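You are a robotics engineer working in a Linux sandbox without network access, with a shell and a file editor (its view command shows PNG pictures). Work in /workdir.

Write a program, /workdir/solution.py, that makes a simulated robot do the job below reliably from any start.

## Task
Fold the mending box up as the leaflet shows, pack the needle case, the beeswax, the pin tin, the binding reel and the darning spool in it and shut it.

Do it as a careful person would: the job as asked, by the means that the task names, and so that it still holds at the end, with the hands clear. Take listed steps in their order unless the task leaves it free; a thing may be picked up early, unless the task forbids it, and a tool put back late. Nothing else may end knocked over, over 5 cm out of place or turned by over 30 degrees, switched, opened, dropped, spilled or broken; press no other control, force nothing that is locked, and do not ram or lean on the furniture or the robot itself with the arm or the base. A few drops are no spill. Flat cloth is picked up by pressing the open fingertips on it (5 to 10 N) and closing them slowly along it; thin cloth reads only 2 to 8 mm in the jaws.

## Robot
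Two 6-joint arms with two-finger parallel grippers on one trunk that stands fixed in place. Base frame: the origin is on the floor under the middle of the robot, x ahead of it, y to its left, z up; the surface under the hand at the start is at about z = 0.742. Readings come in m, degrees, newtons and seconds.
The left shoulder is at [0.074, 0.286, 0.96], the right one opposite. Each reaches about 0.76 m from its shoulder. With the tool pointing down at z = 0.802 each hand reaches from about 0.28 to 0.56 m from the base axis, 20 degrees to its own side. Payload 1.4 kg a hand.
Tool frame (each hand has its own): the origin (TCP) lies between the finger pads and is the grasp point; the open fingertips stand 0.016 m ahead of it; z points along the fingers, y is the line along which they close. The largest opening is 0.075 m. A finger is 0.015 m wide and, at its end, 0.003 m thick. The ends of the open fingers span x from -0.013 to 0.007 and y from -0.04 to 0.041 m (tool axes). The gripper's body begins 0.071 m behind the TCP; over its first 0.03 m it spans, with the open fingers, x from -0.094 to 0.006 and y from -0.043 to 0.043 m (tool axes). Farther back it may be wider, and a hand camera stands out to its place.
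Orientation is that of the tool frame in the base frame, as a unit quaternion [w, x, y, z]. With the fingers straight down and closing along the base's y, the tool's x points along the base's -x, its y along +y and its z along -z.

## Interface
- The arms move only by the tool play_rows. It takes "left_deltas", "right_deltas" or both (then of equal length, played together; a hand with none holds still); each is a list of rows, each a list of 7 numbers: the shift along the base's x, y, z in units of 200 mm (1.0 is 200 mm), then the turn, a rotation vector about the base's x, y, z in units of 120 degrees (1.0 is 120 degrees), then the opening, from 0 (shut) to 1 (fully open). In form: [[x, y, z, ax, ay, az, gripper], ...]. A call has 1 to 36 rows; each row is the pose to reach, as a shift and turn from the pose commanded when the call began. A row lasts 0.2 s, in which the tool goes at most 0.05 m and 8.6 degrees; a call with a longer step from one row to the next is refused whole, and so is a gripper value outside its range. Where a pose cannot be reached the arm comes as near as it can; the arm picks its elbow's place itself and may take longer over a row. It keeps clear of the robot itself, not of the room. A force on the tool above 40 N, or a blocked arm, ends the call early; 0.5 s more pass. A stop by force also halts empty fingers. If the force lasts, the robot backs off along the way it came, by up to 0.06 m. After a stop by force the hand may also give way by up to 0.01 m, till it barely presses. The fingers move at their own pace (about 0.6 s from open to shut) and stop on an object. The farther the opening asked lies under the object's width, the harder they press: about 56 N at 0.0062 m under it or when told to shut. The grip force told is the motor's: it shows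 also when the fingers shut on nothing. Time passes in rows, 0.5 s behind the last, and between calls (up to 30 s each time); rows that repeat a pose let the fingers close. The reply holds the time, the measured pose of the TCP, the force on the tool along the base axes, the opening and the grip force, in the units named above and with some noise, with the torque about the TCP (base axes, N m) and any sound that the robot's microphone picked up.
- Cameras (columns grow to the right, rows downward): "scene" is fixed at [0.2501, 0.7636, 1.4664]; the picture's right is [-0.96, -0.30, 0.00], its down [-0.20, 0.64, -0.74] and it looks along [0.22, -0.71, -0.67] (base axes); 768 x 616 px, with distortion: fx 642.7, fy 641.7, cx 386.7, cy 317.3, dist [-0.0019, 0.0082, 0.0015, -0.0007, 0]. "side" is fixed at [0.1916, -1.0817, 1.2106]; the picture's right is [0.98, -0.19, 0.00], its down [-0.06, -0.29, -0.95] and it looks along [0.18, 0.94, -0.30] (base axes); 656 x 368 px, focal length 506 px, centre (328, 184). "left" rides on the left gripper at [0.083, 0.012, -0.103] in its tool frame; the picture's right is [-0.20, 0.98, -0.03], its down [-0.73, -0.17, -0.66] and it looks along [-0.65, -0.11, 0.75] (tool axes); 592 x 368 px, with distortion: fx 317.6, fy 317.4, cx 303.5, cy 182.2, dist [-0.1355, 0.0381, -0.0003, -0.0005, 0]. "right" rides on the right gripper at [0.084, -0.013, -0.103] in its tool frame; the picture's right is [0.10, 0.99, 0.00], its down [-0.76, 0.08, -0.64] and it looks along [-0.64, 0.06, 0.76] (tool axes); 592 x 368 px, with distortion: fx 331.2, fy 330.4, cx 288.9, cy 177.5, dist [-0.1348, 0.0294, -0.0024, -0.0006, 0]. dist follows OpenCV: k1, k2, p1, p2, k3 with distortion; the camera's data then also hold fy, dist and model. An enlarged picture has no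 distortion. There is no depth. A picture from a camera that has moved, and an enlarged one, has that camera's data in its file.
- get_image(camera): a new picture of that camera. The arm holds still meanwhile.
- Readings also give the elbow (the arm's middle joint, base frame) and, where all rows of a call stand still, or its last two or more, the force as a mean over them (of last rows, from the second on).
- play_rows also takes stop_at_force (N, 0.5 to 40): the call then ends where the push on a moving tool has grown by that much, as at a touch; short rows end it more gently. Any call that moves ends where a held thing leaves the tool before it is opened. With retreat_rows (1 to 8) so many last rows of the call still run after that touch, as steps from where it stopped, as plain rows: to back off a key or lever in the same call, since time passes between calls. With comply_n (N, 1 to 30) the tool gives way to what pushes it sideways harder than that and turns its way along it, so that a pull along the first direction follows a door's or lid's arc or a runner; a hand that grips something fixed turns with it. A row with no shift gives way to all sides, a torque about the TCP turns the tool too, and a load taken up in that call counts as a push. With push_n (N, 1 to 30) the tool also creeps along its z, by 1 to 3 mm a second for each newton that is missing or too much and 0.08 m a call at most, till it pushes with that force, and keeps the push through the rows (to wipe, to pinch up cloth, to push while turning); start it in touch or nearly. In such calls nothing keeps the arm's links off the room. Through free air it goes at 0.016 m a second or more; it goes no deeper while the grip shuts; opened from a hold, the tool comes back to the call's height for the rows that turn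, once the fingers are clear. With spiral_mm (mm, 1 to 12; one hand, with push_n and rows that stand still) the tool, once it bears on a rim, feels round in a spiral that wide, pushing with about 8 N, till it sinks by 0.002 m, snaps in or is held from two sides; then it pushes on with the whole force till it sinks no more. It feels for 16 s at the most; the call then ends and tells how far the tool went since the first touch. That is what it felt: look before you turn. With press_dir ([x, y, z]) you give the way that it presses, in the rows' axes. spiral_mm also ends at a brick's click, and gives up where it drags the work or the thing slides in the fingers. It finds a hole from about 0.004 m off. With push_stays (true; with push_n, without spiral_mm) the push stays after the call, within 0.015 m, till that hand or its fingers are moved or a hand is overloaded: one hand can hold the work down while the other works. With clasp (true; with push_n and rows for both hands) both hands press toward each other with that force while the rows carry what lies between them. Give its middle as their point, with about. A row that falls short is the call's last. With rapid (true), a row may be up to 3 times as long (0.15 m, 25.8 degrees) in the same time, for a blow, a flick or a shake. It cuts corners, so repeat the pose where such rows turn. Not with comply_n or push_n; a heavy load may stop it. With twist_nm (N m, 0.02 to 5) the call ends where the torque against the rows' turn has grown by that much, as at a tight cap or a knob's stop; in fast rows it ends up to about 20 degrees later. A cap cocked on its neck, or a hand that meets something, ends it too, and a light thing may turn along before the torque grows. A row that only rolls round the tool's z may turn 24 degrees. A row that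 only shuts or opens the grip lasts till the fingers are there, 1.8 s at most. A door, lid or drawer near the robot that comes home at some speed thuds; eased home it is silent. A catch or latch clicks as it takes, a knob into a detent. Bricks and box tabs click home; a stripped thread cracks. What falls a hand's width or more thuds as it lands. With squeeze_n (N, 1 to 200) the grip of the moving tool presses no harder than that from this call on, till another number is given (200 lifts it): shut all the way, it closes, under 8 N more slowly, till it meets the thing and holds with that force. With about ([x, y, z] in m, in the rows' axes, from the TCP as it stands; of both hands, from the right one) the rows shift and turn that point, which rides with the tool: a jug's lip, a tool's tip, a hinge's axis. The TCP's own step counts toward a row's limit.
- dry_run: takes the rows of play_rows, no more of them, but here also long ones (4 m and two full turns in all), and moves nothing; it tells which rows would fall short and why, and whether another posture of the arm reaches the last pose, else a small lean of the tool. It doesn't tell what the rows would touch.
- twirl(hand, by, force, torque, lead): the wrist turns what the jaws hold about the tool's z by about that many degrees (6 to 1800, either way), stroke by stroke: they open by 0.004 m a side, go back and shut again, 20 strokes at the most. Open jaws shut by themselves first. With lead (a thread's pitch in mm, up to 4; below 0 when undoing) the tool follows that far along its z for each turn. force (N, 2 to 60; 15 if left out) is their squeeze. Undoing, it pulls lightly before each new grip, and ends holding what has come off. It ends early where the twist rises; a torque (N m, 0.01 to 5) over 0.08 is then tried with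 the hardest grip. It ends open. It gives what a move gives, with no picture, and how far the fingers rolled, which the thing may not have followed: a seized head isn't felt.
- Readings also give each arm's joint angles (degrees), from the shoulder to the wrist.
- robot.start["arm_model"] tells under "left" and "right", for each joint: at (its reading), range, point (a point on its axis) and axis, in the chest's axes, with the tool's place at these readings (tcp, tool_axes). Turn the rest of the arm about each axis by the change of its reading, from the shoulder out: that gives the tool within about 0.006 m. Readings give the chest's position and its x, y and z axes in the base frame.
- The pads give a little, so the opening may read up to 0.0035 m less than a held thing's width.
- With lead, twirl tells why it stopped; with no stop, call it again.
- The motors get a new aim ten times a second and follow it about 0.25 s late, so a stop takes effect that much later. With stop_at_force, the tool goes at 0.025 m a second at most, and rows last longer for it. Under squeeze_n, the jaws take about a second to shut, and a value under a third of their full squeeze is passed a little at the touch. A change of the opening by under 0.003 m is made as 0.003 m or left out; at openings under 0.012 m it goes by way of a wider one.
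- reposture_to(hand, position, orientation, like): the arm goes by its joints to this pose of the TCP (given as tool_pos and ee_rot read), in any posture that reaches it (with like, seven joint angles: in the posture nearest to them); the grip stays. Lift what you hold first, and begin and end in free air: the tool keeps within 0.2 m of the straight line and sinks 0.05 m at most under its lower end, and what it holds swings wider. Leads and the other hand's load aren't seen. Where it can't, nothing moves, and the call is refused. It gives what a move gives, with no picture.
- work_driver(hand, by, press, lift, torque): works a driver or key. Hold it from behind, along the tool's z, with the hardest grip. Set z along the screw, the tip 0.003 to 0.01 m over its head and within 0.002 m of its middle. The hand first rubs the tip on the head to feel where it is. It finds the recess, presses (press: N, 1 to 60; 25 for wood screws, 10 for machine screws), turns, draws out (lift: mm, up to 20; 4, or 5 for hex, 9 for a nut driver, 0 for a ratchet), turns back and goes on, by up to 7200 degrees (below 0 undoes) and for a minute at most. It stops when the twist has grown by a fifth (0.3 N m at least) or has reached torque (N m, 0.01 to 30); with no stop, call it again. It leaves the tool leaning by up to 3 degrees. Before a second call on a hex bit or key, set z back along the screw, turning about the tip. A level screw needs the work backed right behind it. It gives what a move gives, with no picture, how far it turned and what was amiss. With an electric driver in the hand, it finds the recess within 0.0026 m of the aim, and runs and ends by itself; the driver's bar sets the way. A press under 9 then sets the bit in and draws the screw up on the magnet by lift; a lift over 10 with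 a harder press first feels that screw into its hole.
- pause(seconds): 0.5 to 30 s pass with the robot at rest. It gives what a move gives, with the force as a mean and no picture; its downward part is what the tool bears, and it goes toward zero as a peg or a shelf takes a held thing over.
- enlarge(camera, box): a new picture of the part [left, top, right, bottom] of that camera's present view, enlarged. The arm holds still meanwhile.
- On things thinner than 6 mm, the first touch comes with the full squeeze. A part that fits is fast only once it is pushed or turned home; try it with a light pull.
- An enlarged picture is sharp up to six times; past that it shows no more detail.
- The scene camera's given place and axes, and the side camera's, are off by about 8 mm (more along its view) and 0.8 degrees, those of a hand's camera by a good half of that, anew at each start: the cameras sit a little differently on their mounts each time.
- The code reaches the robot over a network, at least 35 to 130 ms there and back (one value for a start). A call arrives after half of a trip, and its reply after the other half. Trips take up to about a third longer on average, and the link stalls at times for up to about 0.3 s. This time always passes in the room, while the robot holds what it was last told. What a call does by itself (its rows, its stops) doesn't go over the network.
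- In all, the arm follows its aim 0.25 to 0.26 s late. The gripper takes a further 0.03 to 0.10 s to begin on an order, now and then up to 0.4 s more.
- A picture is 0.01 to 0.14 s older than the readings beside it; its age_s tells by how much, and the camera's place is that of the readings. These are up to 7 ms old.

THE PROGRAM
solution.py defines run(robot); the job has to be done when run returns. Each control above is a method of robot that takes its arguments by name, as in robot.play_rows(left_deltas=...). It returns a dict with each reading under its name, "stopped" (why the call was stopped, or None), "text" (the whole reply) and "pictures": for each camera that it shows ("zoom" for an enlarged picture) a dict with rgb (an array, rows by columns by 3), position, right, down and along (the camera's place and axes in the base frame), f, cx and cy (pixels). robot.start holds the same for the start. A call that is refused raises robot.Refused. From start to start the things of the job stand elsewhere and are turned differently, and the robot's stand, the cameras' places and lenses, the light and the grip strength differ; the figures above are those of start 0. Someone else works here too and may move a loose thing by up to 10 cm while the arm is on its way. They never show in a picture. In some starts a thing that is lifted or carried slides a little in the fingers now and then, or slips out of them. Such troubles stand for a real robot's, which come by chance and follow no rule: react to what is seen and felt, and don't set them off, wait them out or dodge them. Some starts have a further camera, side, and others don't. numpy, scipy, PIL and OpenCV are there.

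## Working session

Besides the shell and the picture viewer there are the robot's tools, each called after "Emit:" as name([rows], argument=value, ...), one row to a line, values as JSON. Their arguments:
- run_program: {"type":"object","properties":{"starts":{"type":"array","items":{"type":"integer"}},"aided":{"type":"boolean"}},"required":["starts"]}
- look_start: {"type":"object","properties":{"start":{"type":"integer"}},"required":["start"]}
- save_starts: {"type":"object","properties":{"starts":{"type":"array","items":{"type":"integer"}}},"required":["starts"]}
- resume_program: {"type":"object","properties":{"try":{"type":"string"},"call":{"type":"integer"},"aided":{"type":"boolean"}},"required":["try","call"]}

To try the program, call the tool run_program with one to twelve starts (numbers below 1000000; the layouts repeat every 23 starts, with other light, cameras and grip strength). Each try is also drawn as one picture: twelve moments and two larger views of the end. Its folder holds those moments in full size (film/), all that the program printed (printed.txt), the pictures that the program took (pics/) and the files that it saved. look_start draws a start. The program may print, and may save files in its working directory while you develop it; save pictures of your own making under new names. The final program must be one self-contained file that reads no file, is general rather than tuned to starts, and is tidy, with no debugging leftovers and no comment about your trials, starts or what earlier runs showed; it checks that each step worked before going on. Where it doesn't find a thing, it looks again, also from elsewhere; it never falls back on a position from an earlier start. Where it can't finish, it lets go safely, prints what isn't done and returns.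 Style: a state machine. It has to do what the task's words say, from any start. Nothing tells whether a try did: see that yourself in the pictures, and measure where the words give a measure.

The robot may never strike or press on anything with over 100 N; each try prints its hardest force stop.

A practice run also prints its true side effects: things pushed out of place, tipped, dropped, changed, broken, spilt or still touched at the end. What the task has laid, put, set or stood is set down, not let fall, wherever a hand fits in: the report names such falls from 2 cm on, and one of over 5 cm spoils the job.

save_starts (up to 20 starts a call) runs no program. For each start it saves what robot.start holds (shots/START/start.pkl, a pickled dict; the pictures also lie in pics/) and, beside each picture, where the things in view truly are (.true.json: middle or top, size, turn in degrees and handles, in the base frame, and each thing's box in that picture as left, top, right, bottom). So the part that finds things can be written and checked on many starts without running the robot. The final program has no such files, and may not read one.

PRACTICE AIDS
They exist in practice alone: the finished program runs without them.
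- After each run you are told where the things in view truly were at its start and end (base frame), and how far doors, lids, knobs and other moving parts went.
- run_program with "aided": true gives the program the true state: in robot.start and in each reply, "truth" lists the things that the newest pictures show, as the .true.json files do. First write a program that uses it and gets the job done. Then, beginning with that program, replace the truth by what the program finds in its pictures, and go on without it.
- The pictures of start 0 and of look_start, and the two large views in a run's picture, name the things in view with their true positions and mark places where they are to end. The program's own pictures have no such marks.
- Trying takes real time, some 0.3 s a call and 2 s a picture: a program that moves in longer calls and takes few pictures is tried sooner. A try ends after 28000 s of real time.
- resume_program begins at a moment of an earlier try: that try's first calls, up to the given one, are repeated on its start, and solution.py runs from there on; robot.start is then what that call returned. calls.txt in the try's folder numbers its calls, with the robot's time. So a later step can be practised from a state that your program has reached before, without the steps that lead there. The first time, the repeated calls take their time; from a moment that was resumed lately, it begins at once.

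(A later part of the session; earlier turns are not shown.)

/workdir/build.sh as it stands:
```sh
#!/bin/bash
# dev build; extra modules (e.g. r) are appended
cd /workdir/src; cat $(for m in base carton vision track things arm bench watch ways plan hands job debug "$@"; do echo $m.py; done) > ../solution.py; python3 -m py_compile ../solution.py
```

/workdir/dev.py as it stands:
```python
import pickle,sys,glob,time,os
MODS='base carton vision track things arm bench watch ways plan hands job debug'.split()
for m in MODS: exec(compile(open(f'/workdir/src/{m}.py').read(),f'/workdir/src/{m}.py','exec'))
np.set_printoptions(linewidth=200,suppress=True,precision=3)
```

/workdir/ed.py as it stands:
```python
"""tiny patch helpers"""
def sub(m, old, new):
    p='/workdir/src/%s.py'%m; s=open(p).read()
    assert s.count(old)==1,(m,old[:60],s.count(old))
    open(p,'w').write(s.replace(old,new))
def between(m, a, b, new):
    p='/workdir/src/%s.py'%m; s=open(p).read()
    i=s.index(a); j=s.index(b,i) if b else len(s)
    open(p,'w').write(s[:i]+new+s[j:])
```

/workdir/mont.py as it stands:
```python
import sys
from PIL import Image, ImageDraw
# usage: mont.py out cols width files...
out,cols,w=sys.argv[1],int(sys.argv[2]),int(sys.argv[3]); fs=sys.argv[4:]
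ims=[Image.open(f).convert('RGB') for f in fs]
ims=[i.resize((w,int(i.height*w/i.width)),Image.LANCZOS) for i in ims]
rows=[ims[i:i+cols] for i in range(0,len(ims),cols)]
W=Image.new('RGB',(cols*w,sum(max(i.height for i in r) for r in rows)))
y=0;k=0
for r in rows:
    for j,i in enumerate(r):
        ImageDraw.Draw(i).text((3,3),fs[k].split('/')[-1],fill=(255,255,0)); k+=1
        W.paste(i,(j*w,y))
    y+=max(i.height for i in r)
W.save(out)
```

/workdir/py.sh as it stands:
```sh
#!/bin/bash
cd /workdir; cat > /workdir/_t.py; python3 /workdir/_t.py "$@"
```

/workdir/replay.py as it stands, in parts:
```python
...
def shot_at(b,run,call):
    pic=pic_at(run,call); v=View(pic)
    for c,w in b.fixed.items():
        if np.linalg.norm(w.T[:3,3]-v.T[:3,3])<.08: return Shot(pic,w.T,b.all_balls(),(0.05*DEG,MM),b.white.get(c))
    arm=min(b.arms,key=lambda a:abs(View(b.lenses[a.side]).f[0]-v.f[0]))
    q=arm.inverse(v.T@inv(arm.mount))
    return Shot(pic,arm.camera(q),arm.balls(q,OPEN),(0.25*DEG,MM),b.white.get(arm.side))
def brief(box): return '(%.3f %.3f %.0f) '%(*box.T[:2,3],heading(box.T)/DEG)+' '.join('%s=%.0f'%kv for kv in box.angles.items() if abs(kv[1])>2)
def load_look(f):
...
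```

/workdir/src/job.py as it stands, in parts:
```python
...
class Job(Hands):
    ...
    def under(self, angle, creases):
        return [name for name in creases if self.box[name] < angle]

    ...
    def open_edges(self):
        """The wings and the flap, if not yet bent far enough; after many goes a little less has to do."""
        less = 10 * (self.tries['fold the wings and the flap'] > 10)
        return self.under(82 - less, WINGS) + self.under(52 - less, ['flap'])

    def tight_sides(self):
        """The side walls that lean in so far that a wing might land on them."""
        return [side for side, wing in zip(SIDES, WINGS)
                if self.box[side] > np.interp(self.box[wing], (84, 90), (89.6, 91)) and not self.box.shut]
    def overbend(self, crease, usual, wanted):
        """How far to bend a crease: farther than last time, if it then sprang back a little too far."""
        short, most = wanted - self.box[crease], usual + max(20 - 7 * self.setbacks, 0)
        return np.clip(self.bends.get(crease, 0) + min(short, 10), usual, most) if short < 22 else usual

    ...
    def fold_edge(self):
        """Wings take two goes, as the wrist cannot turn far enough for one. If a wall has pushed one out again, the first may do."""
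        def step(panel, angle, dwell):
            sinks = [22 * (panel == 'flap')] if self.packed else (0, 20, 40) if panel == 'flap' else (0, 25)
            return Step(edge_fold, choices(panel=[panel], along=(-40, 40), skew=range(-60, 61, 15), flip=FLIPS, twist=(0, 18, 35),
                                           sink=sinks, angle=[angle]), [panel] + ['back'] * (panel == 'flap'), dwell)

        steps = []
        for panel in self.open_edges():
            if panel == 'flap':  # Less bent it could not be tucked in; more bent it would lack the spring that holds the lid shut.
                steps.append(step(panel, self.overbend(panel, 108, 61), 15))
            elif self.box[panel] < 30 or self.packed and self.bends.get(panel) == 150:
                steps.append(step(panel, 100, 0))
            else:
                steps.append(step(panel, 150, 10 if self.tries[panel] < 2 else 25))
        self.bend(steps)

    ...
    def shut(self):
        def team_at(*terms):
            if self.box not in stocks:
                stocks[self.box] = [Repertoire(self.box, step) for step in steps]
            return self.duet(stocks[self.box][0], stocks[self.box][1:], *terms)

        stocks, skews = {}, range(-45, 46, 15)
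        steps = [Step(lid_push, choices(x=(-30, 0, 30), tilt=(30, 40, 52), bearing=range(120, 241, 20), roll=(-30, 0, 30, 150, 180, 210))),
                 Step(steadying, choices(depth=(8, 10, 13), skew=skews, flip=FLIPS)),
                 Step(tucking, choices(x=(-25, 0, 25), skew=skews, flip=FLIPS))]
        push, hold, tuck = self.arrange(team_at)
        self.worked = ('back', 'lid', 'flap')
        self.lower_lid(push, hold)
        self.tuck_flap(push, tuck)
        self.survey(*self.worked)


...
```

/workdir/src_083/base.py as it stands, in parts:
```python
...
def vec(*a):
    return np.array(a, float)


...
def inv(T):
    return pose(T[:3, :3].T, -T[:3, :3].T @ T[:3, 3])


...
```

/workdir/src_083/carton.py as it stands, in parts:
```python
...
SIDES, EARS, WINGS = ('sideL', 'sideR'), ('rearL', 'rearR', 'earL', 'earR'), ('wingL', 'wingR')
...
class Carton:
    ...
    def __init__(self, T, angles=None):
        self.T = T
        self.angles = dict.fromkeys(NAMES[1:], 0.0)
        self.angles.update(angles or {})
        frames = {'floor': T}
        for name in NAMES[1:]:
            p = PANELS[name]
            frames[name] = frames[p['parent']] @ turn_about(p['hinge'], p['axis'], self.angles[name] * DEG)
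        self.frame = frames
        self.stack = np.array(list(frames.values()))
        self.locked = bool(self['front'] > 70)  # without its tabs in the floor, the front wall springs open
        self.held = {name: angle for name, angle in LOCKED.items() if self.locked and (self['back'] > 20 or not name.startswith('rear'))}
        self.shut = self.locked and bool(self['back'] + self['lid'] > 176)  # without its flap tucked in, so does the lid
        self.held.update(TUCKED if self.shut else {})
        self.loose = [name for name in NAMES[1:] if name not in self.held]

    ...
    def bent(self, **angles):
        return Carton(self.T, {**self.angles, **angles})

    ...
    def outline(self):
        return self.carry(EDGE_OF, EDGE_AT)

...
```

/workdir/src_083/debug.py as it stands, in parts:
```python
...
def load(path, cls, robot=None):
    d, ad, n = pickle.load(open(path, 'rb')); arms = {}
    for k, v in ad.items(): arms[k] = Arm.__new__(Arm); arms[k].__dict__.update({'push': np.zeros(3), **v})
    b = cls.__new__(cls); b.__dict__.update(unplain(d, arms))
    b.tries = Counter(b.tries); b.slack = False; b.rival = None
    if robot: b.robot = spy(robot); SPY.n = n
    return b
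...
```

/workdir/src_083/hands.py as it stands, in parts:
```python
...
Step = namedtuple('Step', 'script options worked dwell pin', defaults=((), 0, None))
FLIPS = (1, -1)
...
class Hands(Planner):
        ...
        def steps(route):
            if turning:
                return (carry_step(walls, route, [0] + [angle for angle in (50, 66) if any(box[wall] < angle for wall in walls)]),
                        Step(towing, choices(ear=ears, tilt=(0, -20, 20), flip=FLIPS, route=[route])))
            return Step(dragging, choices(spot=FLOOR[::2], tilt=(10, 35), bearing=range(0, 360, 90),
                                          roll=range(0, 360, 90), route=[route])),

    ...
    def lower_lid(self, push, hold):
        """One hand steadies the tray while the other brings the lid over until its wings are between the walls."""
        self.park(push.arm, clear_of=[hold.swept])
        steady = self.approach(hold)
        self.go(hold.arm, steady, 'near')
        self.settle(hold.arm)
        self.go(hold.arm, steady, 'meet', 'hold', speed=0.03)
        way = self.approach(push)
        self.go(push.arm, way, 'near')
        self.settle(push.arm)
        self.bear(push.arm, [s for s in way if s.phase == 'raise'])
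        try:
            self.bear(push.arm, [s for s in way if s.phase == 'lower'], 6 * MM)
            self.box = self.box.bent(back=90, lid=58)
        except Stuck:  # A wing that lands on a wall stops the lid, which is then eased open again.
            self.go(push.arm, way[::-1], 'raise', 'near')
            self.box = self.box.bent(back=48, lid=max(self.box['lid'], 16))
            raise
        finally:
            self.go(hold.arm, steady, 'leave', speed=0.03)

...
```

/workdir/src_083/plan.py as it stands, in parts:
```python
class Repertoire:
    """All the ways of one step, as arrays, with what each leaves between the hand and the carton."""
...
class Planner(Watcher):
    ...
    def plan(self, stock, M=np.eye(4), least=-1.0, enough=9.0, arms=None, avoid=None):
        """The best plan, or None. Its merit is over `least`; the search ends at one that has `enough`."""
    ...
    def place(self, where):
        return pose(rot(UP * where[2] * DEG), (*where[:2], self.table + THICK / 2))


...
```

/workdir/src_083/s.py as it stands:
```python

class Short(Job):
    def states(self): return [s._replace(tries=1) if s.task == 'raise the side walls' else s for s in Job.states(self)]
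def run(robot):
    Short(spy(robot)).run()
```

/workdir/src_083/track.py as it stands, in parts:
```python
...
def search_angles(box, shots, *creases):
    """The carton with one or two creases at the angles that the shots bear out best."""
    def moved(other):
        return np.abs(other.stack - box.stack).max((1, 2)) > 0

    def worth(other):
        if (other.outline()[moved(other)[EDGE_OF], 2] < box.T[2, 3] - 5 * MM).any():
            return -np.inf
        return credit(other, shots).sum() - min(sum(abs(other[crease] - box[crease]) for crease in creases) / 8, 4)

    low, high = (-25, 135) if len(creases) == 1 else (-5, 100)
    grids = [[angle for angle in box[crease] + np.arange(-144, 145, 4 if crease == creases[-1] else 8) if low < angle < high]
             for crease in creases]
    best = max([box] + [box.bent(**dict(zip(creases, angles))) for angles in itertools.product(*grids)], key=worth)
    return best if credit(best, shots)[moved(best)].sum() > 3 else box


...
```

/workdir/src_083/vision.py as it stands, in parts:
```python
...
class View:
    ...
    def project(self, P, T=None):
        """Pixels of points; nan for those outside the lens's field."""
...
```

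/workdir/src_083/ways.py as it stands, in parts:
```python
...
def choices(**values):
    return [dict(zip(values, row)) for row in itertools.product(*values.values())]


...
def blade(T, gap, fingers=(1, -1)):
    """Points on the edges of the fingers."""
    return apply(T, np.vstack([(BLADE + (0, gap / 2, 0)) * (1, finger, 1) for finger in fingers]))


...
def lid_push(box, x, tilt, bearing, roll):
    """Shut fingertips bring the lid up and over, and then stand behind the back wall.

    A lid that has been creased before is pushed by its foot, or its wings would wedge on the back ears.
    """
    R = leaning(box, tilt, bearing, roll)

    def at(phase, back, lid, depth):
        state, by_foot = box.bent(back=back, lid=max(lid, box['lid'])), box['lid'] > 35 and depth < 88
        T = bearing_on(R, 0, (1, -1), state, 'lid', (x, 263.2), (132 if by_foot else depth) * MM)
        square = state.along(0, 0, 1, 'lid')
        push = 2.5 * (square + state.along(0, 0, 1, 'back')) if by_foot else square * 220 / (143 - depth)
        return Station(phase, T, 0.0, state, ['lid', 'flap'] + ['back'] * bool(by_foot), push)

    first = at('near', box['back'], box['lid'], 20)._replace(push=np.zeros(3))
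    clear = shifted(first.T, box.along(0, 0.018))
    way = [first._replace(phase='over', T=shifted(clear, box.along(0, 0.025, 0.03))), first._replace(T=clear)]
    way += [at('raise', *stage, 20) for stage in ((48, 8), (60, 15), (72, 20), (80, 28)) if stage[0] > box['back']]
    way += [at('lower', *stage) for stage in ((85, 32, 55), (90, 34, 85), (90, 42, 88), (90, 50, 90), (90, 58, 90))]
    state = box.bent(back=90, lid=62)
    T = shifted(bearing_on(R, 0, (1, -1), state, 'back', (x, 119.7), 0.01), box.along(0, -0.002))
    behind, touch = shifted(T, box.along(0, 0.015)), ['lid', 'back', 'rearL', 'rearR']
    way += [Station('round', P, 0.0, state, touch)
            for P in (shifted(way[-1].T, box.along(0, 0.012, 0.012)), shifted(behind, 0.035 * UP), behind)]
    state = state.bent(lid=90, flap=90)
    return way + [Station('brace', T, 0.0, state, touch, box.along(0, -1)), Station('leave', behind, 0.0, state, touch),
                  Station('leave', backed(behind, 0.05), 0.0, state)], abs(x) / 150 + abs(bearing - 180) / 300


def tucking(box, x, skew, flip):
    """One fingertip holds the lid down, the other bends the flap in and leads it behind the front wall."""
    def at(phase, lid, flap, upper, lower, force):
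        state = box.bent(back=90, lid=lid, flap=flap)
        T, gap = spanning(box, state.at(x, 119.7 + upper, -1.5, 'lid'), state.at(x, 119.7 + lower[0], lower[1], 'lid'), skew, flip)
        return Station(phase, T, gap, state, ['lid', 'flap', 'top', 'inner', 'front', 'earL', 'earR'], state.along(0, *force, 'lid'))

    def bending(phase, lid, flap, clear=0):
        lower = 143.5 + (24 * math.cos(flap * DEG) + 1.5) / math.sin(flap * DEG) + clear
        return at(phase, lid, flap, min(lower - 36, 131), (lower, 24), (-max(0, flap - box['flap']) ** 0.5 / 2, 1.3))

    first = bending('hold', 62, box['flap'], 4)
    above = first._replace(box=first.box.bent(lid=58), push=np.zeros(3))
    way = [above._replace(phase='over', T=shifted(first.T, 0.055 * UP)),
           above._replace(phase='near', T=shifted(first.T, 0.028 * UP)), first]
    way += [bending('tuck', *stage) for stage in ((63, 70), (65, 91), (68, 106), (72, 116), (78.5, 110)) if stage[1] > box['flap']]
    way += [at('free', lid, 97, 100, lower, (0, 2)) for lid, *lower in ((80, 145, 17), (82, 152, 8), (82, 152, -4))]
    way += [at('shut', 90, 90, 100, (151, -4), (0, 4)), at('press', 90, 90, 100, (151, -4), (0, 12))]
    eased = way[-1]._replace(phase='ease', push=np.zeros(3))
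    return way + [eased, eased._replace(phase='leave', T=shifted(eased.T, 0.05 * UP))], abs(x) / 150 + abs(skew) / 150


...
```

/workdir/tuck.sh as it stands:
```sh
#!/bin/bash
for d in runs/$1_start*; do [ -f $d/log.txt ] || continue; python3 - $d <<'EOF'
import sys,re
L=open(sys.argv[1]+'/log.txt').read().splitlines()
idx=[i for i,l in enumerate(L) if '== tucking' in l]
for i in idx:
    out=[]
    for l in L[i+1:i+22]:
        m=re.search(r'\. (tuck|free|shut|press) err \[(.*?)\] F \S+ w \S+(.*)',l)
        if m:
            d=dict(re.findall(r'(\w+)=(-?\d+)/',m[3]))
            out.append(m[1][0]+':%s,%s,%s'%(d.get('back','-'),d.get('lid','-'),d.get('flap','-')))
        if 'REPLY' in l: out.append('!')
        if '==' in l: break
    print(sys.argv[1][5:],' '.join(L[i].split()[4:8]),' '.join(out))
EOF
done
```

```bash
cd /workdir && ./py.sh <<'EOF'
from replay import *
b=load('runs/087_start328/ck_shut_lid.pkl',Job)
t,guess,got,S,d=load_look('runs/087_start328/look_0320.pkl')
b.box=got
L,R=b.left,b.right
w=lid_push(b.box.bent(back=49,lid=53),0,30,180,150)[0]; v=tucking(b.box,0,-15,-1)[0]
br=[s for s in w if s.phase=='brace'][0]
lo=[s for s in w if s.phase=='lower'][-1]
for i,(call,k) in enumerate(((1074,0),(1099,3),(1117,6),(1131,11))):
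    s=shot_at(b,'087',call); im=cv2.resize(s.rgb,None,fx=2.5,fy=2.5,interpolation=cv2.INTER_CUBIC)
    def dots(P,c):
        for u in s.project(P): cv2.circle(im,tuple(int(x) for x in np.round(u*2.5+.75)),1,c,-1)
    dots(v[k].box.outline(),(0,255,0)); dots(blade(v[k].T,v[k].gap),(255,0,0)); dots(blade((br if k else lo).T,0),(255,255,0))
    cv2.imwrite('/tmp/o%d.png'%i,im[350:1100,800:1600,::-1])
EOF
python3 mont.py /tmp/m.png 2 700 /tmp/o[0-3].png
```

```text
(no output)
```

View /tmp/m.png

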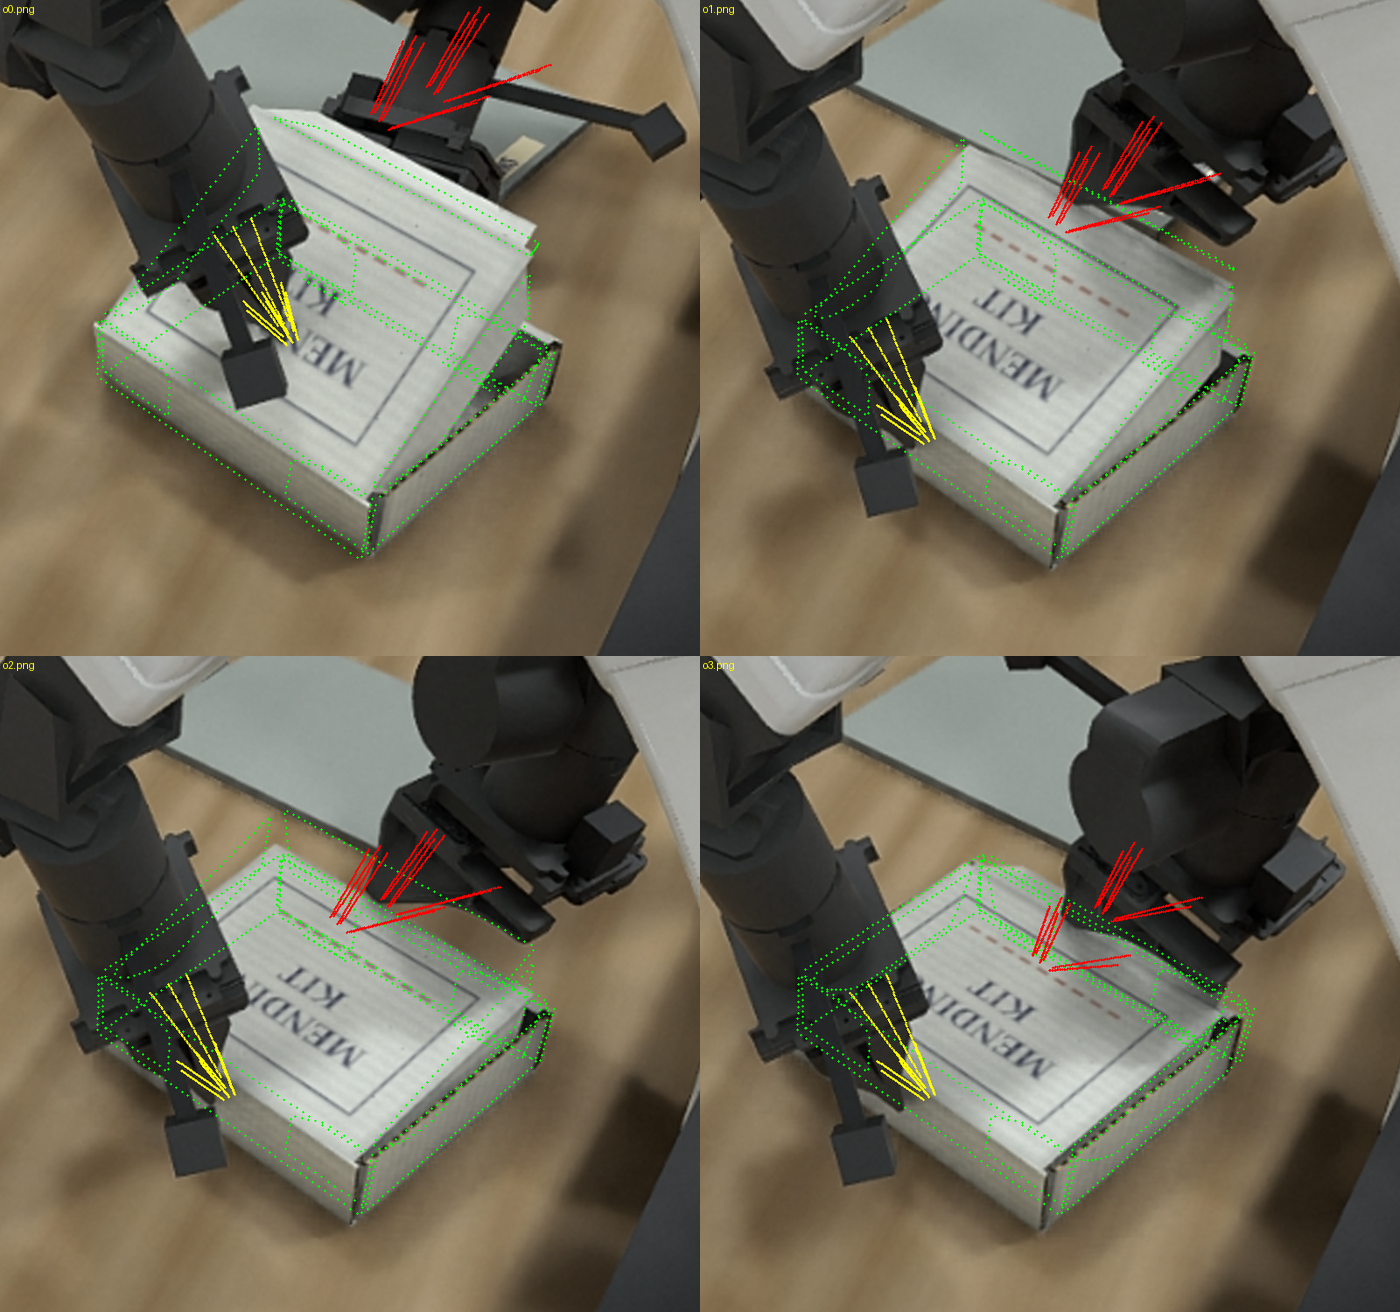

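```bash
cd /workdir && python3 - <<'EOF'
from ed import *
sub('job', '''        """The wings and the flap, if not yet bent far enough; after many goes a little less has to do."""
        less = 10 * (self.tries['fold the wings and the flap'] > 10)
        return self.under(82 - less, WINGS) + self.under(52 - less, ['flap'])
''', '''        """The wings and the flap, if not yet bent far enough; after many goes a little less has to do.

        While it is tucked in, the flap must give way sooner than the lid; yet it has to keep the spring that holds the lid shut.
        """
        less = 10 * (self.tries['fold the wings and the flap'] > 10)
        return self.under(82 - less, WINGS) + self.under((62 if self.box.limp else 54) - less, ['flap'])
''')
sub('job', '''            if panel == 'flap':  # Less bent it could not be tucked in; more bent it would lack the spring that holds the lid shut.
                steps.append(step(panel, self.overbend(panel, 108, 61), 15))
''', '''            if panel == 'flap':
                steps.append(step(panel, 108 if self.box[panel] < 40 else 123, 15))
''')
sub('carton', """        self.shut = self.locked""", """        self.limp = bool(self['lid'] > 35)  # a lid that has been down before has lost much of its spring
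        self.shut = self.locked""")
sub('carton', "# without its flap tucked in, so does the lid", "# without its flap tucked in, the lid springs open")
sub('ways', "box['lid'] > 35 and depth < 88", "box.limp and depth < 88")
sub('ways', "A lid that has been creased before is pushed", "A limp lid is pushed")
sub('hands', "            self.box = self.box.bent(back=90, lid=58)\n", "            self.box = self.box.bent(back=82, lid=65) if self.box.limp else self.box.bent(back=90, lid=58)\n")
sub('track', "(-25, 135) if", "(-25, 118) if")
EOF
grep -n "overbend" src/job.py; sed -n '/def glance/,/^    def /p' src/watch.py; grep -n "" runs/087_start328/calls.txt | sed -n 945,957p
```

```text
87:    def overbend(self, crease, usual, wanted):
136:        self.bend([Step(ear_fold, [dict(posture, ear=ear, angle=self.overbend(ear, 153, 89)) for posture in POSTURES],
    def glance(self, *arms):
        """Make sure, with the hands at the work, that the carton has stayed where it was."""
        shots = self.views_of(self.box.outline(), 0.02) + [self.hand_shot(arm) for arm in arms]
        result = fit(self.box, shots, (0, 0, 0.02, 0.003, 0.003, 0), dict.fromkeys(NAMES[1:], 0.5), (6, 4, 3, 2))
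        count, part = share(result.found)
        check_box(self, result, shots, self.box, 'glance', [])  #D
        if count > 50 and part > 0.55:
            self.adopt(result.box)
        elif sum(len(f['good']) for f in result.found) > 100 and part < 0.45:
            raise Stuck('the box has been moved')
945:945 1633.5 s play_rows
946:946 1633.5 s enlarge
947:947 1633.6 s enlarge
948:948 1641.1 s play_rows
949:949 1641.2 s get_image
950:950 1650.4 s play_rows
951:951 1650.5 s get_image
952:952 1658.4 s get_image
953:953 1658.5 s get_image
954:954 1662.1 s play_rows
955:955 1662.2 s enlarge
956:956 1662.3 s enlarge
957:957 1662.4 s get_image
```

```bash
cd /workdir && python3 - <<'EOF'
from ed import *
sub('job', '''    def overbend(self, crease, usual, wanted):
        """How far to bend a crease: farther than last time, if it then sprang back a little too far."""
        short, most = wanted - self.box[crease], usual + max(20 - 7 * self.setbacks, 0)
        return np.clip(self.bends.get(crease, 0) + min(short, 10), usual, most) if short < 22 else usual
''', '''    def overbend(self, ear, usual=153):
        """How far to bend an ear: farther than last time, if it then sprang back a little too far."""
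        short, most = 89 - self.box[ear], usual + max(20 - 7 * self.setbacks, 0)
        return np.clip(self.bends.get(ear, 0) + min(short, 10), usual, most) if short < 22 else usual
''')
sub('job', "self.overbend(ear, 153, 89)", "self.overbend(ear)")
EOF
./build.sh e e3; cat dryall.sh; grep -n "resting\|dwell\|flap" dry.py mock.py | head -20
```

```text
#!/bin/bash
cd /workdir; rm -f /tmp/dry_*.txt; echo ${@:-$(seq 0 22)} | tr ' ' '\n' | xargs -P2 -I{} sh -c 'python3 dry.py {} > /tmp/dry_{}.txt 2>&1'
cat /tmp/dry_*.txt | grep -v "^The box\|^Not done" | cut -c1-150
```

Emit:
resume_program(try="077_start328", call=838, aided=true)

```text
start 328: the program ran to its end; ended at 1966 s after 176 calls; force stops 0; side effects: none; picture: runs/088_start328/film.png
truly, at the start (base frame, m): mending box middle [0.344, 0.243, 0.74], turned -102.0 degrees; needle case middle [0.4, -0.188, 0.756], turned -132.0 degrees; mending box inside top [0.346, 0.243, 0.742], turned -102.0 degrees; beeswax middle [0.408, -0.084, 0.757], turned 165.0 degrees; pin tin middle [0.487, -0.129, 0.758], turned 168.0 degrees; binding reel middle [0.539, -0.154, 0.758], turned -106.0 degrees; darning spool middle [0.471, -0.178, 0.763], turned -79.0 degrees; notions board middle [0.458, -0.152, 0.743], turned -99.0 degrees; mending box right side middle [0.32, 0.133, 0.74], turned to 0.0 degrees (shut 90.0, open 0.0); mending box right back ear middle [0.416, 0.112, 0.74], turned to 0.0 degrees (shut 90.0, open 0.0); mending box right front ear middle [0.222, 0.154, 0.74], turned to -0.0 degrees (shut 90.0, open 0.0); mending box back wall middle [0.44, 0.223, 0.74], turned to -0.0 degrees (shut 90.0, open 0.0); mending box front wall middle [0.248, 0.264, 0.74], turned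 to -0.0 degrees (shut 90.0, open 0.0); mending box wall top middle [0.224, 0.27, 0.74], turned to -0.0 degrees (shut 90.0, open 0.0); mending box right lid wing middle [0.512, 0.101, 0.74], turned to 0.0 degrees (shut 90.0, open 0.0); mending box inner wall middle [0.2, 0.275, 0.74], turned to 0.0 degrees (shut 90.0, open 0.0)
truly, at the end (base frame, m): mending box middle [0.435, 0.201, 0.74], turned 33.0 degrees; needle case middle [0.489, 0.204, 0.75], turned -116.0 degrees; mending box inside top [0.434, 0.202, 0.742], turned 33.0 degrees; beeswax middle [0.456, 0.252, 0.752], turned 62.0 degrees; pin tin middle [0.432, 0.203, 0.752], turned 140.0 degrees; binding reel middle [0.378, 0.204, 0.752], turned -44.0 degrees; darning spool middle [0.414, 0.155, 0.757], turned -76.0 degrees; mending box left lid wing middle [0.324, 0.21, 0.84], turned to 86.5 degrees (shut 90.0, open 0.0); mending box lid middle [0.389, 0.272, 0.842], turned to 55.7 degrees (shut 90.0, open 0.0); mending box lid flap middle [0.409, 0.241, 0.916], turned to 57.7 degrees (shut 90.0, open 0.0); mending box left back ear middle [0.338, 0.226, 0.762], turned to 88.4 degrees (shut 90.0, open 0.0); mending box back wall middle [0.386, 0.277, 0.757], turned to 50.4 degrees (shut 90.0, open 0.0); mending box right lid wing middle [0.472, 0.306, 0.84], turned to 87.0 degrees (shut 90.0, open 0.0)
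truly, parts that move: mending box right side turns from 90 (shut) to 0 (open) degrees: 0 at the start, 0 to 88.8 on the way, 88.8 at the end; mending box right back ear turns from 90 (shut) to 0 (open) degrees: 0 at the start, 0 to 91.3 on the way, 88.5 at the end; mending box right front ear turns from 90 (shut) to 0 (open) degrees: -0 at the start, -0 to 90.9 on the way, 89.5 at the end; mending box back wall turns from 90 (shut) to 0 (open) degrees: -0 at the start, -0 to 90.6 on the way, 50.4 at the end; mending box front wall turns from 90 (shut) to 0 (open) degrees: -0 at the start, -0 to 90.6 on the way, 89.4 at the end; mending box wall top turns from 90 (shut) to 0 (open) degrees: -0 at the start, -0 to 81.3 on the way, 81 at the end; mending box right lid wing turns from 90 (shut) to 0 (open) degrees: 0 at the start, 0 to 87 on the way, 87 at the end; mending box inner wall turns from 90 (shut) to 0 (open) degrees: 0 at the start, 0 to 99.4 on the way, 97.9 at the end
Not done: fold the wings and the flap, shut the lid.
Trouble in trying to fold the wings and the flap: there is no room for the hands.
```

```bash
cd /workdir && cut -c1-150 runs/088_start328/log.txt | grep -v "raise err\|lower err\|glance\|free err\|SAVED\|grip err" | head -90; cat dry.py
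```

```text
[81 1523s] now | TRUE [0.367, 0.155, 0.74] 34.0 0 back=34 flap=52.6 lid=-1.5 rearL=90.8 rearR=90.3 wingL=86.4 wingR=87
[84 1524s]   survey (0.389 0.155 36)  709 0.84 ERR 1.0mm 0.6 
[84 1524s] == steadying right depth=10 skew=-15 flip=1 0.78
[94 1538s] == lid_push left x=0 tilt=30 bearing=140 roll=150 0.87
[125 1567s]   lowered 482 0.94 ERR 1.4mm 0.6 
[125 1567s] == tucking right x=0 skew=-45 flip=1 0.33
[147 1590s]     . tuck err [-10.23   0.8   -3.16] F 2.5 w 45.6 flap=61/70 lid=66/63
[153 1594s]     . tuck err [-6.8   1.25 -0.33] F 3.4 w 45.6 flap=54/91 lid=74/65
[159 1599s]     . tuck err [-10.78  -2.16  -1.94] F 3.9 w 45.8 flap=54/106 lid=79/68
[165 1604s]     . tuck err [-9.6  -3.37 -2.62] F 4.2 w 43.2 flap=50/116 lid=86/72
[171 1608s]     . tuck err [-1.39 12.    6.05] F 4.0 w 42.7 flap=38/110 lid=85/78
[179 1614s]     . shut err [-0.55 -2.27  2.03] F 4.0 w 52.3 flap=12/90 lid=91/90
[181 1616s]     . press err [-3.42 -0.5   2.34] F 12.0 w 52.3 flap=4/90 lid=91/90
[188 1636s]   survey (0.394 0.155 34) back=49 lid=55 flap=10 469 0.87 flap ERR 0.9mm 0.3 flap-13
[190 1644s]   survey (0.394 0.156 34) back=59 lid=42 flap=38 541 0.76 back flap ERR 1.9mm 0.3 flap+15 lid-12 back+9
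[192 1653s]   survey (0.395 0.154 34) back=50 lid=55 flap=23 919 0.82 ERR 1.5mm 0.4 
[194 1653s] first {'wingL': 86.5, 'flap': 23.0, 'lid': 53.9, 'back': 50.4, 'wingR': 87.0}
[194 1653s] place [ 0.46  0.2  34.31] 0.61 3.83 0.13
[194 1653s] == carrying left panel=front along=-40 angle=0 skew=-20 flip=1 0.87
[212 1686s]   survey (0.461 0.197 35)  422 0.86 ERR 0.7mm 0.2 
[212 1686s] == edge_fold right panel=flap along=-40 skew=45 flip=-1 twist=18 sink=22 angle=108 0.67
[226 1705s]     . bend err [ 0.65 -2.68  1.07] F 0.0 w 2.0 back=32/50 flap=105/108
[233 1730s]   survey (0.456 0.201 34) flap=58 back=50 417 0.85 ERR 1.2mm 0.2 
[233 1730s] place [ 0.46  0.2  34.08] -0.8 0.0 0.13
[233 1730s] STUCK fold the wings and the flap there is no room for the hands
[238 1764s]   survey (0.456 0.202 34) flap=58 back=50 394 0.81 ERR 0.6mm 0.2 
[238 1764s] place [ 0.46  0.2  34.11] -0.8 0.0 0.13
[238 1764s] STUCK fold the wings and the flap there is no room for the hands
[240 1764s]   survey (0.456 0.202 34) flap=58 back=50 400 0.82 ERR 0.5mm 0.2 
[240 1764s] place [ 0.46  0.2  34.1 ] -0.8 0.0 0.13
[240 1764s] STUCK fold the wings and the flap there is no room for the hands
[242 1764s]   survey (0.456 0.202 34) flap=58 back=50 400 0.82 ERR 0.5mm 0.2 
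[242 1764s] place [ 0.46  0.2  34.09] -0.8 0.0 0.13
[242 1764s] STUCK fold the wings and the flap there is no room for the hands
[244 1764s]   survey (0.456 0.202 34) flap=57 back=50 400 0.82 ERR 0.5mm 0.2 
[244 1764s] place [ 0.46  0.2  34.08] -0.8 0.0 0.13
[244 1764s] STUCK fold the wings and the flap there is no room for the hands
[246 1764s]   survey (0.456 0.202 34) flap=58 back=50 407 0.83 ERR 0.5mm 0.2 
[246 1764s] place [ 0.46  0.2  34.08] -0.8 0.0 0.13
[246 1764s] STUCK fold the wings and the flap there is no room for the hands
[248 1764s]   survey (0.456 0.202 34) flap=58 back=50 407 0.83 ERR 0.5mm 0.2 
[248 1764s] place [ 0.46  0.2  34.08] -0.8 0.0 0.13
[248 1764s] STUCK fold the wings and the flap there is no room for the hands
[249 1764s] END | TRUE [0.435, 0.201, 0.74] 33.0 0 back=50.4 flap=57.7 lid=55.7 rearL=88.4 wingL=86.5 wingR=87
[252 1966s] later {'wingL': 86.5, 'lid': 55.7, 'flap': 57.7, 'back': 50.4, 'wingR': 87.0}
from dev import *
import dev,tempfile
exec(open('/workdir/mock.py').read(),dev.__dict__)
class Dry(Job):
    def prepare(s):
        import json
        sh=Shot(s.robot.start['pictures']['scene'],balls=s.all_balls()); tr=json.load(open('/workdir/shots/%d/pics/000_scene.true.json'%s.n)); 
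        T={}
        for f in glob.glob('/workdir/shots/%d/pics/*.true.json'%s.n):
            j=json.load(open(f)); T.update({t['name']:t for t in (j if isinstance(j,list) else next(v for v in j.values() if isinstance(v,list)))})
        s.box=Carton(true_pose(T['mending box'])); s.table=s.box.T[2,3]-THICK/2
        sh.slack=np.repeat((.8*DEG,.02),3); sh.T=sh.swing_onto(s.box,3); sh.T=fit(s.box,[sh]).poses[0]; sh.white=sh.card_colour(s.box)
        s.ground=Ground(s.box,[sh]); s.items={k:Item(k,pose(true_pose(T[k])[:3,:3],(*T[k]['centre'][:2],s.table+BOARD))) for k in KINDS}
        s.ground.mark_board(s.items.values()); s.mind(); s.park(*s.arms); s.ready=True
    def glance(s,*a): pass
    def perform(s,plan): s.last=plan; super().perform(plan)
    def survey(s,*w):
        s.park(*s.arms); p=getattr(s,'last',None); s.last=None
        if not p or not w: return
        f=p.step.script
        if f is ear_fold: s.box=s.box.bent(**{w[0]:89})
        if f is side_fold: s.box=s.box.bent(**{w[0]:43 if p.option['angle']<100 else 86})
        if f is rocking: s.box=s.box.bent(**{w[0]:27 if w[0]=='front' else 37 if p.option['angle']>85 else 31})
        if f is edge_fold: s.box=s.box.bent(**{w[0]:50 if p.option['angle']<120 else 88})
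        if f is carrying and w: s.box=s.box.bent(**{w[0]:87})
        if f is seating: s.clicks=2
        if f is rolling: s.clicks=2*(s.n%2); s.box=s.box.bent(top=81,inner=98)
    def seek_items(s,n): s.park(*s.arms); return []
    def spot_items(s,n,sh,t=()): return []
    def views_of(s,*a): return []
_save=dev.save
def sv(b,n):
    l=b.__dict__.pop('last',None); _save(b,n); b.last=None
dev.save=sv; dev.check_box=lambda *a:None
dev.find_carton=lambda b,*a:Fit(b,[],[dict(good=np.zeros(1),index=np.zeros(1))],{})
for n in map(int,sys.argv[1:] if __name__=="__main__" else []):
    os.makedirs('/tmp/dry/%d'%n,exist_ok=True); os.chdir('/tmp/dry/%d'%n); os.system('rm -f log.txt')
    m=dev.Mock(pickle.load(open('/workdir/shots/%d/start.pkl'%n,'rb'))); m.Refused=KeyboardInterrupt
    b=Dry(spy(m)); b.n=n; m.adopt(b); t=time.time(); b.run()
    L=open('log.txt').read(); print('#',n,'cpu %.0f sim %.0f'%(time.time()-t,m.state['clock']),'moves',L.count('] place'),'min merit',sorted(float(l.split()[-1]) for l in L.splitlines() if '==' in l)[:3],flush=True)
```

```bash
cd /workdir && export OMP_NUM_THREADS=1 && time ./py.sh <<'EOF'
from replay import *
b=load('runs/088_start328/ck_first.pkl',Job); print(brief(b.box))
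P=[vec(x,y,a) for x in (.38,.42,.46,.5) for y in (.12,.16,.2) for a in (0,15,30,45,60)]
for angle,sink in ((108,22),(112,22),(112,28),(116,30),(116,34),(120,36),(120,40)):
    st=Repertoire(b.box,Step(edge_fold, choices(panel=['flap'], along=(-40, 40), skew=range(-60, 61, 15), flip=FLIPS, twist=(0, 18, 35),sink=[sink], angle=[angle])))
    m=[(lambda p:p.merit if p else -1)(b.plan(st,b.place(p)@inv(b.box.T))) for p in P]
    print(angle,sink,np.sort(m)[::-1][[0,3,10,20]].round(2),sum(x>0 for x in m))
EOF
```

```text
(0.395 0.154 34) sideL=89 sideR=90 earL=90 earR=90 rearL=88 rearR=88 front=89 top=82 inner=98 back=50 lid=55 wingL=86 wingR=84 flap=23
108 22 [0.74 0.73 0.64 0.31] 53
112 22 [ 0.63  0.51  0.45 -0.01] 19
112 28 [0.54 0.54 0.48 0.4 ] 28
116 30 [0.18 0.18 0.12 0.06] 21
116 34 [0.16 0.16 0.1  0.04] 21
120 36 [-1 -1 -1 -1] 0
120 40 [-1 -1 -1 -1] 0
real	0m10.466s
user	0m10.066s
sys	0m0.190s
```

```bash
cd /workdir && python3 - <<'EOF'
from ed import *
sub('job', "self.under((62 if self.box.limp else 54) - less, ['flap'])", "self.under(55 - less, ['flap'])")
sub('job', "step(panel, 108 if self.box[panel] < 40 else 123, 15)", "step(panel, 108, 15)")
sub('job', "choices(x=(-25, 0, 25), skew=skews, flip=FLIPS))]", "choices(x=(-25, 0, 25), skew=skews, flip=FLIPS, spring=[0 if self.box.limp else 1.3]))]")
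sub('ways', "def tucking(box, x, skew, flip):\n    \"\"\"One fingertip holds the lid down, the other", "def tucking(box, x, skew, flip, spring):\n    \"\"\"One fingertip holds the lid down against its spring (N), the other")
sub('ways', "** 0.5 / 2, 1.3))", "** 0.5 / 2, spring))")
EOF
./build.sh e e3; sed -i "s/if f is edge_fold: s.box=s.box.bent(\*\*{w\[0\]:50 if p.option\['angle'\]<120 else 88})/if f is edge_fold: s.box=s.box.bent(**{w[0]:60 if w[0]=='flap' else 50 if p.option['angle']<120 else 88})/" dry.py; grep -n edge_fold dry.py
```

```text
24:        if f is edge_fold: s.box=s.box.bent(**{w[0]:60 if w[0]=='flap' else 50 if p.option['angle']<120 else 88})
```

Emit:
resume_program(try="077_start328", call=838, aided=true)

```text
start 328: the program ran to its end; ended at 1943 s after 304 calls; force stops 0; side effects: none; picture: runs/089_start328/film.png
truly, at the start (base frame, m): mending box middle [0.344, 0.243, 0.74], turned -102.0 degrees; needle case middle [0.4, -0.188, 0.756], turned -132.0 degrees; mending box inside top [0.346, 0.243, 0.742], turned -102.0 degrees; beeswax middle [0.408, -0.084, 0.757], turned 165.0 degrees; pin tin middle [0.487, -0.129, 0.758], turned 168.0 degrees; binding reel middle [0.539, -0.154, 0.758], turned -106.0 degrees; darning spool middle [0.471, -0.178, 0.763], turned -79.0 degrees; notions board middle [0.458, -0.152, 0.743], turned -99.0 degrees; mending box right side middle [0.32, 0.133, 0.74], turned to 0.0 degrees (shut 90.0, open 0.0); mending box right back ear middle [0.416, 0.112, 0.74], turned to 0.0 degrees (shut 90.0, open 0.0); mending box right front ear middle [0.222, 0.154, 0.74], turned to -0.0 degrees (shut 90.0, open 0.0); mending box back wall middle [0.44, 0.223, 0.74], turned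 to -0.0 degrees (shut 90.0, open 0.0); mending box front wall middle [0.248, 0.264, 0.74], turned to -0.0 degrees (shut 90.0, open 0.0); mending box wall top middle [0.224, 0.27, 0.74], turned to -0.0 degrees (shut 90.0, open 0.0); mending box right lid wing middle [0.512, 0.101, 0.74], turned to 0.0 degrees (shut 90.0, open 0.0); mending box inner wall middle [0.2, 0.275, 0.74], turned to 0.0 degrees (shut 90.0, open 0.0)
truly, at the end (base frame, m): mending box middle [0.358, 0.084, 0.74], turned -19.0 degrees; mending box left back ear middle [0.318, 0.175, 0.762], turned to 89.6 degrees (shut 90.0, open 0.0)
truly, parts that move: mending box right side turns from 90 (shut) to 0 (open) degrees: 0 at the start, 0 to 89.4 on the way, 89.4 at the end; mending box right back ear turns from 90 (shut) to 0 (open) degrees: 0 at the start, 0 to 90.7 on the way, 89.6 at the end; mending box right front ear turns from 90 (shut) to 0 (open) degrees: -0 at the start, -0 to 89.6 on the way, 89.5 at the end; mending box back wall turns from 90 (shut) to 0 (open) degrees: -0 at the start, -0 to 90.6 on the way, 87.2 at the end; mending box front wall turns from 90 (shut) to 0 (open) degrees: -0 at the start, -0 to 90.6 on the way, 89.4 at the end; mending box wall top turns from 90 (shut) to 0 (open) degrees: -0 at the start, -0 to 81.3 on the way, 80.5 at the end; mending box right lid wing turns from 90 (shut) to 0 (open) degrees: 0 at the start, 0 to 87.4 on the way, 87.4 at the end; mending box inner wall turns from 90 (shut) to 0 (open) degrees: 0 at the start, 0 to 99.9 on the way, 98.4 at the end
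The box is folded, packed and shut.
```

```bash
cd /workdir && cut -c1-130 runs/089_start328/log.txt | grep -v "raise err\|lower err\|glance\|free err\|SAVED\|grip err\|press err" | head -90
```

```text
[81 1523s] now | TRUE [0.367, 0.155, 0.74] 34.0 0 back=34 flap=52.6 lid=-1.5 rearL=90.8 rearR=90.3 wingL=86.4 wingR=87
[84 1524s]   survey (0.389 0.155 36)  704 0.84 ERR 1.0mm 0.6 
[84 1524s] == steadying right depth=10 skew=-15 flip=1 0.78
[93 1538s] == lid_push left x=0 tilt=30 bearing=140 roll=150 0.87
[123 1565s]   lowered 405 0.72 ERR 2.4mm 0.7 front+5
[123 1565s] == tucking right x=0 skew=-45 flip=1 spring=1.3 0.33
[144 1588s]     . tuck err [-7.47  0.65 -0.45] F 2.5 w 44.9 flap=62/70 lid=64/63
[150 1592s]     . tuck err [-6.53  0.6  -0.07] F 3.4 w 45.0 flap=54/91 lid=74/65
[156 1596s]     . tuck err [-8.3  -2.15 -1.23] F 3.9 w 45.1 flap=54/106 lid=78/68
[162 1600s]     . tuck err [-7.77 -2.62 -1.08] F 4.2 w 45.2 flap=52/116 lid=85/72
[168 1605s]     . tuck err [14.1   0.32  6.47] F 4.0 w 45.2 flap=35/110 lid=89/78
[176 1610s]     . shut err [-2.46 -4.66  2.58] F 4.0 w 52.9 flap=12/90 lid=90/90
[185 1633s]   survey (0.393 0.150 33) back=49 lid=54 flap=19 403 0.83 flap ERR 0.7mm 0.1 
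[187 1641s]   survey (0.394 0.150 33) back=50 lid=53 flap=26 582 0.83 flap ERR 1.5mm 0.1 flap+4
[189 1649s]   survey (0.394 0.149 33) back=49 lid=54 flap=24 724 0.83 ERR 2.1mm 0.1 
[191 1649s] first {'flap': 21.8, 'wingL': 86.5, 'lid': 53.3, 'wingR': 87.0, 'back': 50.3}
[191 1649s] place [ 0.46  0.16 25.31] 0.61 3.73 0.1
[191 1649s] == carrying left panel=front along=-40 angle=0 skew=-20 flip=1 0.87
[209 1681s]   survey (0.461 0.157 26)  449 0.92 ERR 2.3mm 0.0 
[209 1681s] == edge_fold right panel=flap along=-40 skew=45 flip=-1 twist=0 sink=22 angle=108 0.73
[223 1701s]     . bend err [ 2.16 -3.56  3.11] F 0.0 w 2.0 back=34/48 flap=103/108
[230 1726s]   survey (0.456 0.168 26) flap=56 back=49 453 0.91 ERR 2.2mm 0.3 
[230 1726s] place [ 0.38  0.12 -4.39] 0.61 6.29 0.09
[230 1726s] == carrying left panel=front along=0 angle=0 skew=-20 flip=1 0.87
[248 1762s]   survey (0.380 0.119 -3)  503 0.87 ERR 3.1mm 0.7 
[248 1762s] == carrying right panel=sideR along=0 angle=0 skew=-45 flip=1 0.7
[263 1783s]   survey (0.383 0.119 -3)  504 0.88 ERR 3.9mm 0.6 
[263 1783s] place [  0.38   0.08 -18.46] 0.66 2.83 0.03
[263 1783s] == carrying left panel=front along=-40 angle=0 skew=0 flip=1 1.0
[281 1813s]   survey (0.381 0.082 -18)  576 0.88 ERR 2.2mm 0.2 
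[281 1813s] == steadying right depth=10 skew=15 flip=1 0.88
[289 1824s] == lid_push left x=0 tilt=30 bearing=180 roll=150 1.0
[315 1844s]   lowered 394 0.89 ERR 1.7mm 0.0 
[315 1844s] == tucking right x=0 skew=-15 flip=-1 spring=0 0.9
[337 1871s]     . tuck err [ 0.43  1.4  -0.57] F 1.9 w 44.4 back=83/90 flap=70/70 lid=69/63
[342 1875s]     . tuck err [-1.03 -1.08 -0.48] F 3.0 w 44.6 back=84/90 flap=84/91 lid=71/65
[346 1878s]     . tuck err [-1.46 -1.28  0.66] F 3.5 w 44.6 back=84/90 flap=97/106 lid=73/68
[350 1880s]     . tuck err [-1.13 -0.04  0.04] F 3.9 w 44.8 back=85/90 flap=110/116 lid=76/72
[356 1885s]     . tuck err [-0.83  0.76  0.6 ] F 3.7 w 44.6 back=86/90 flap=108/110 lid=82/78
[364 1890s]     . shut err [ 0.39 -0.33 -1.99] F 4.0 w 51.6 back=87/90 flap=86/90 lid=94/90
[373 1915s]   survey (0.382 0.085 -17) back=87 lid=95 flap=85 445 0.83 ERR 1.4mm 0.7 
[377 1922s] END | TRUE [0.358, 0.084, 0.74] -19.0 0 rearL=89.6
[380 1943s] later {}
```

```bash
cd /workdir; ./tuck.sh 069 | cut -c1-125; ./tuck.sh 071 | cut -c1-125
```

```text
069_start288 right x=0 skew=-15 flip=-1 t:-,64,67 t:-,68,82 t:-,74,94 t:86,80,94 t:-,86,96 f:-,86,90 f:-,86,90 f:-,86,90 s:-,
069_start289 right x=0 skew=-30 flip=1 t:-,63,71 t:-,65,87 t:-,70,95 t:-,76,104 t:-,84,108 f:-,84,92 f:-,85,91 f:-,85,91 s:-,
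069_start290 left x=0 skew=0 flip=-1 t:-,64,66 t:-,68,82 t:85,76,92 t:85,79,101 t:86,85,105 f:86,84,90 f:86,84,90 f:86,84,90 
069_start291 left x=0 skew=-15 flip=-1 t:-,64,66 t:-,68,83 t:-,72,92 t:85,78,97 t:86,84,105 f:86,83,90 f:86,83,90 f:86,83,90 
069_start292 left x=0 skew=0 flip=-1 t:-,-,66 t:-,67,82 t:-,74,97 t:85,79,101 t:86,85,109 f:86,83,90 f:86,83,90 f:86,83,90 s:
069_start293 left x=0 skew=-15 flip=-1 t:-,64,68 t:-,68,84 t:85,76,87 t:85,80,96 t:86,85,107 f:86,84,90 f:86,84,90 f:86,84,90
069_start294 left x=0 skew=-15 flip=-1 t:-,66,65 t:84,72,75 t:85,76,87 t:85,79,94 t:86,85,99 f:86,85,90 f:86,85,90 f:86,85,90
069_start295 left x=0 skew=-15 flip=-1 t:-,64,66 t:-,68,81 t:85,76,90 t:85,80,98 t:-,85,104 f:-,85,90 f:-,85,90 f:-,85,90 s:-
069_start297 left x=0 skew=0 flip=-1 t:-,64,67 t:84,72,78 t:85,75,90 t:85,79,96 t:-,84,98 f:86,83,90 f:86,83,90 f:86,83,90 s:
069_start298 left x=0 skew=0 flip=-1 t:-,66,70 t:84,72,78 t:85,76,87 t:85,79,95 t:86,85,96 f:86,84,90 f:86,84,90 f:86,84,90 s
071_start309 left x=0 skew=0 flip=-1 t:-,64,67 t:86,70,84 t:85,75,93 t:86,80,109 t:86,85,113 f:86,84,91 f:86,84,90 f:86,84,90
071_start310 left x=-25 skew=-15 flip=-1 t:-,64,64 t:-,66,83 t:-,71,100 t:86,79,111 t:-,85,115 f:-,83,91 f:-,84,91 f:-,84,90 
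071_start311 right x=0 skew=-15 flip=-1 t:-,-,71 t:86,70,84 t:85,76,92 t:86,80,102 t:86,86,105 f:86,86,90 f:86,86,90 f:86,86,
071_start312 right x=0 skew=-30 flip=1 t:-,64,72 t:-,66,88 t:-,71,104 t:-,76,116 t:-,80,123 f:-,78,114 f:-,79,96 f:-,80,96 s:
071_start313 right x=0 skew=-15 flip=1 t:-,64,74 t:-,66,91 t:85,75,100 t:85,79,115 t:-,79,129 f:-,75,119 f:-,77,96 f:-,77,96 
071_start314 left x=0 skew=45 flip=-1 t:-,64,67 t:-,66,88 t:-,70,101 t:-,76,113 t:-,83,116 f:-,84,91 f:86,84,90 f:86,84,90 s:
071_start315 left x=0 skew=0 flip=-1 t:-,63,66 t:-,67,87 t:87,74,96 t:85,79,104 t:86,85,107 f:86,83,90 f:86,83,90 f:86,83,90 
071_start316 left x=0 skew=-15 flip=-1 t:-,64,67 t:-,69,85 t:85,76,93 t:85,79,113 t:86,85,111 f:86,83,90 f:86,83,90 f:86,84,9
071_start317 left x=0 skew=-15 flip=-1 t:-,64,68 t:-,68,87 t:85,75,94 t:85,80,114 t:86,85,116 f:87,83,92 f:86,83,91 f:86,84,9
```

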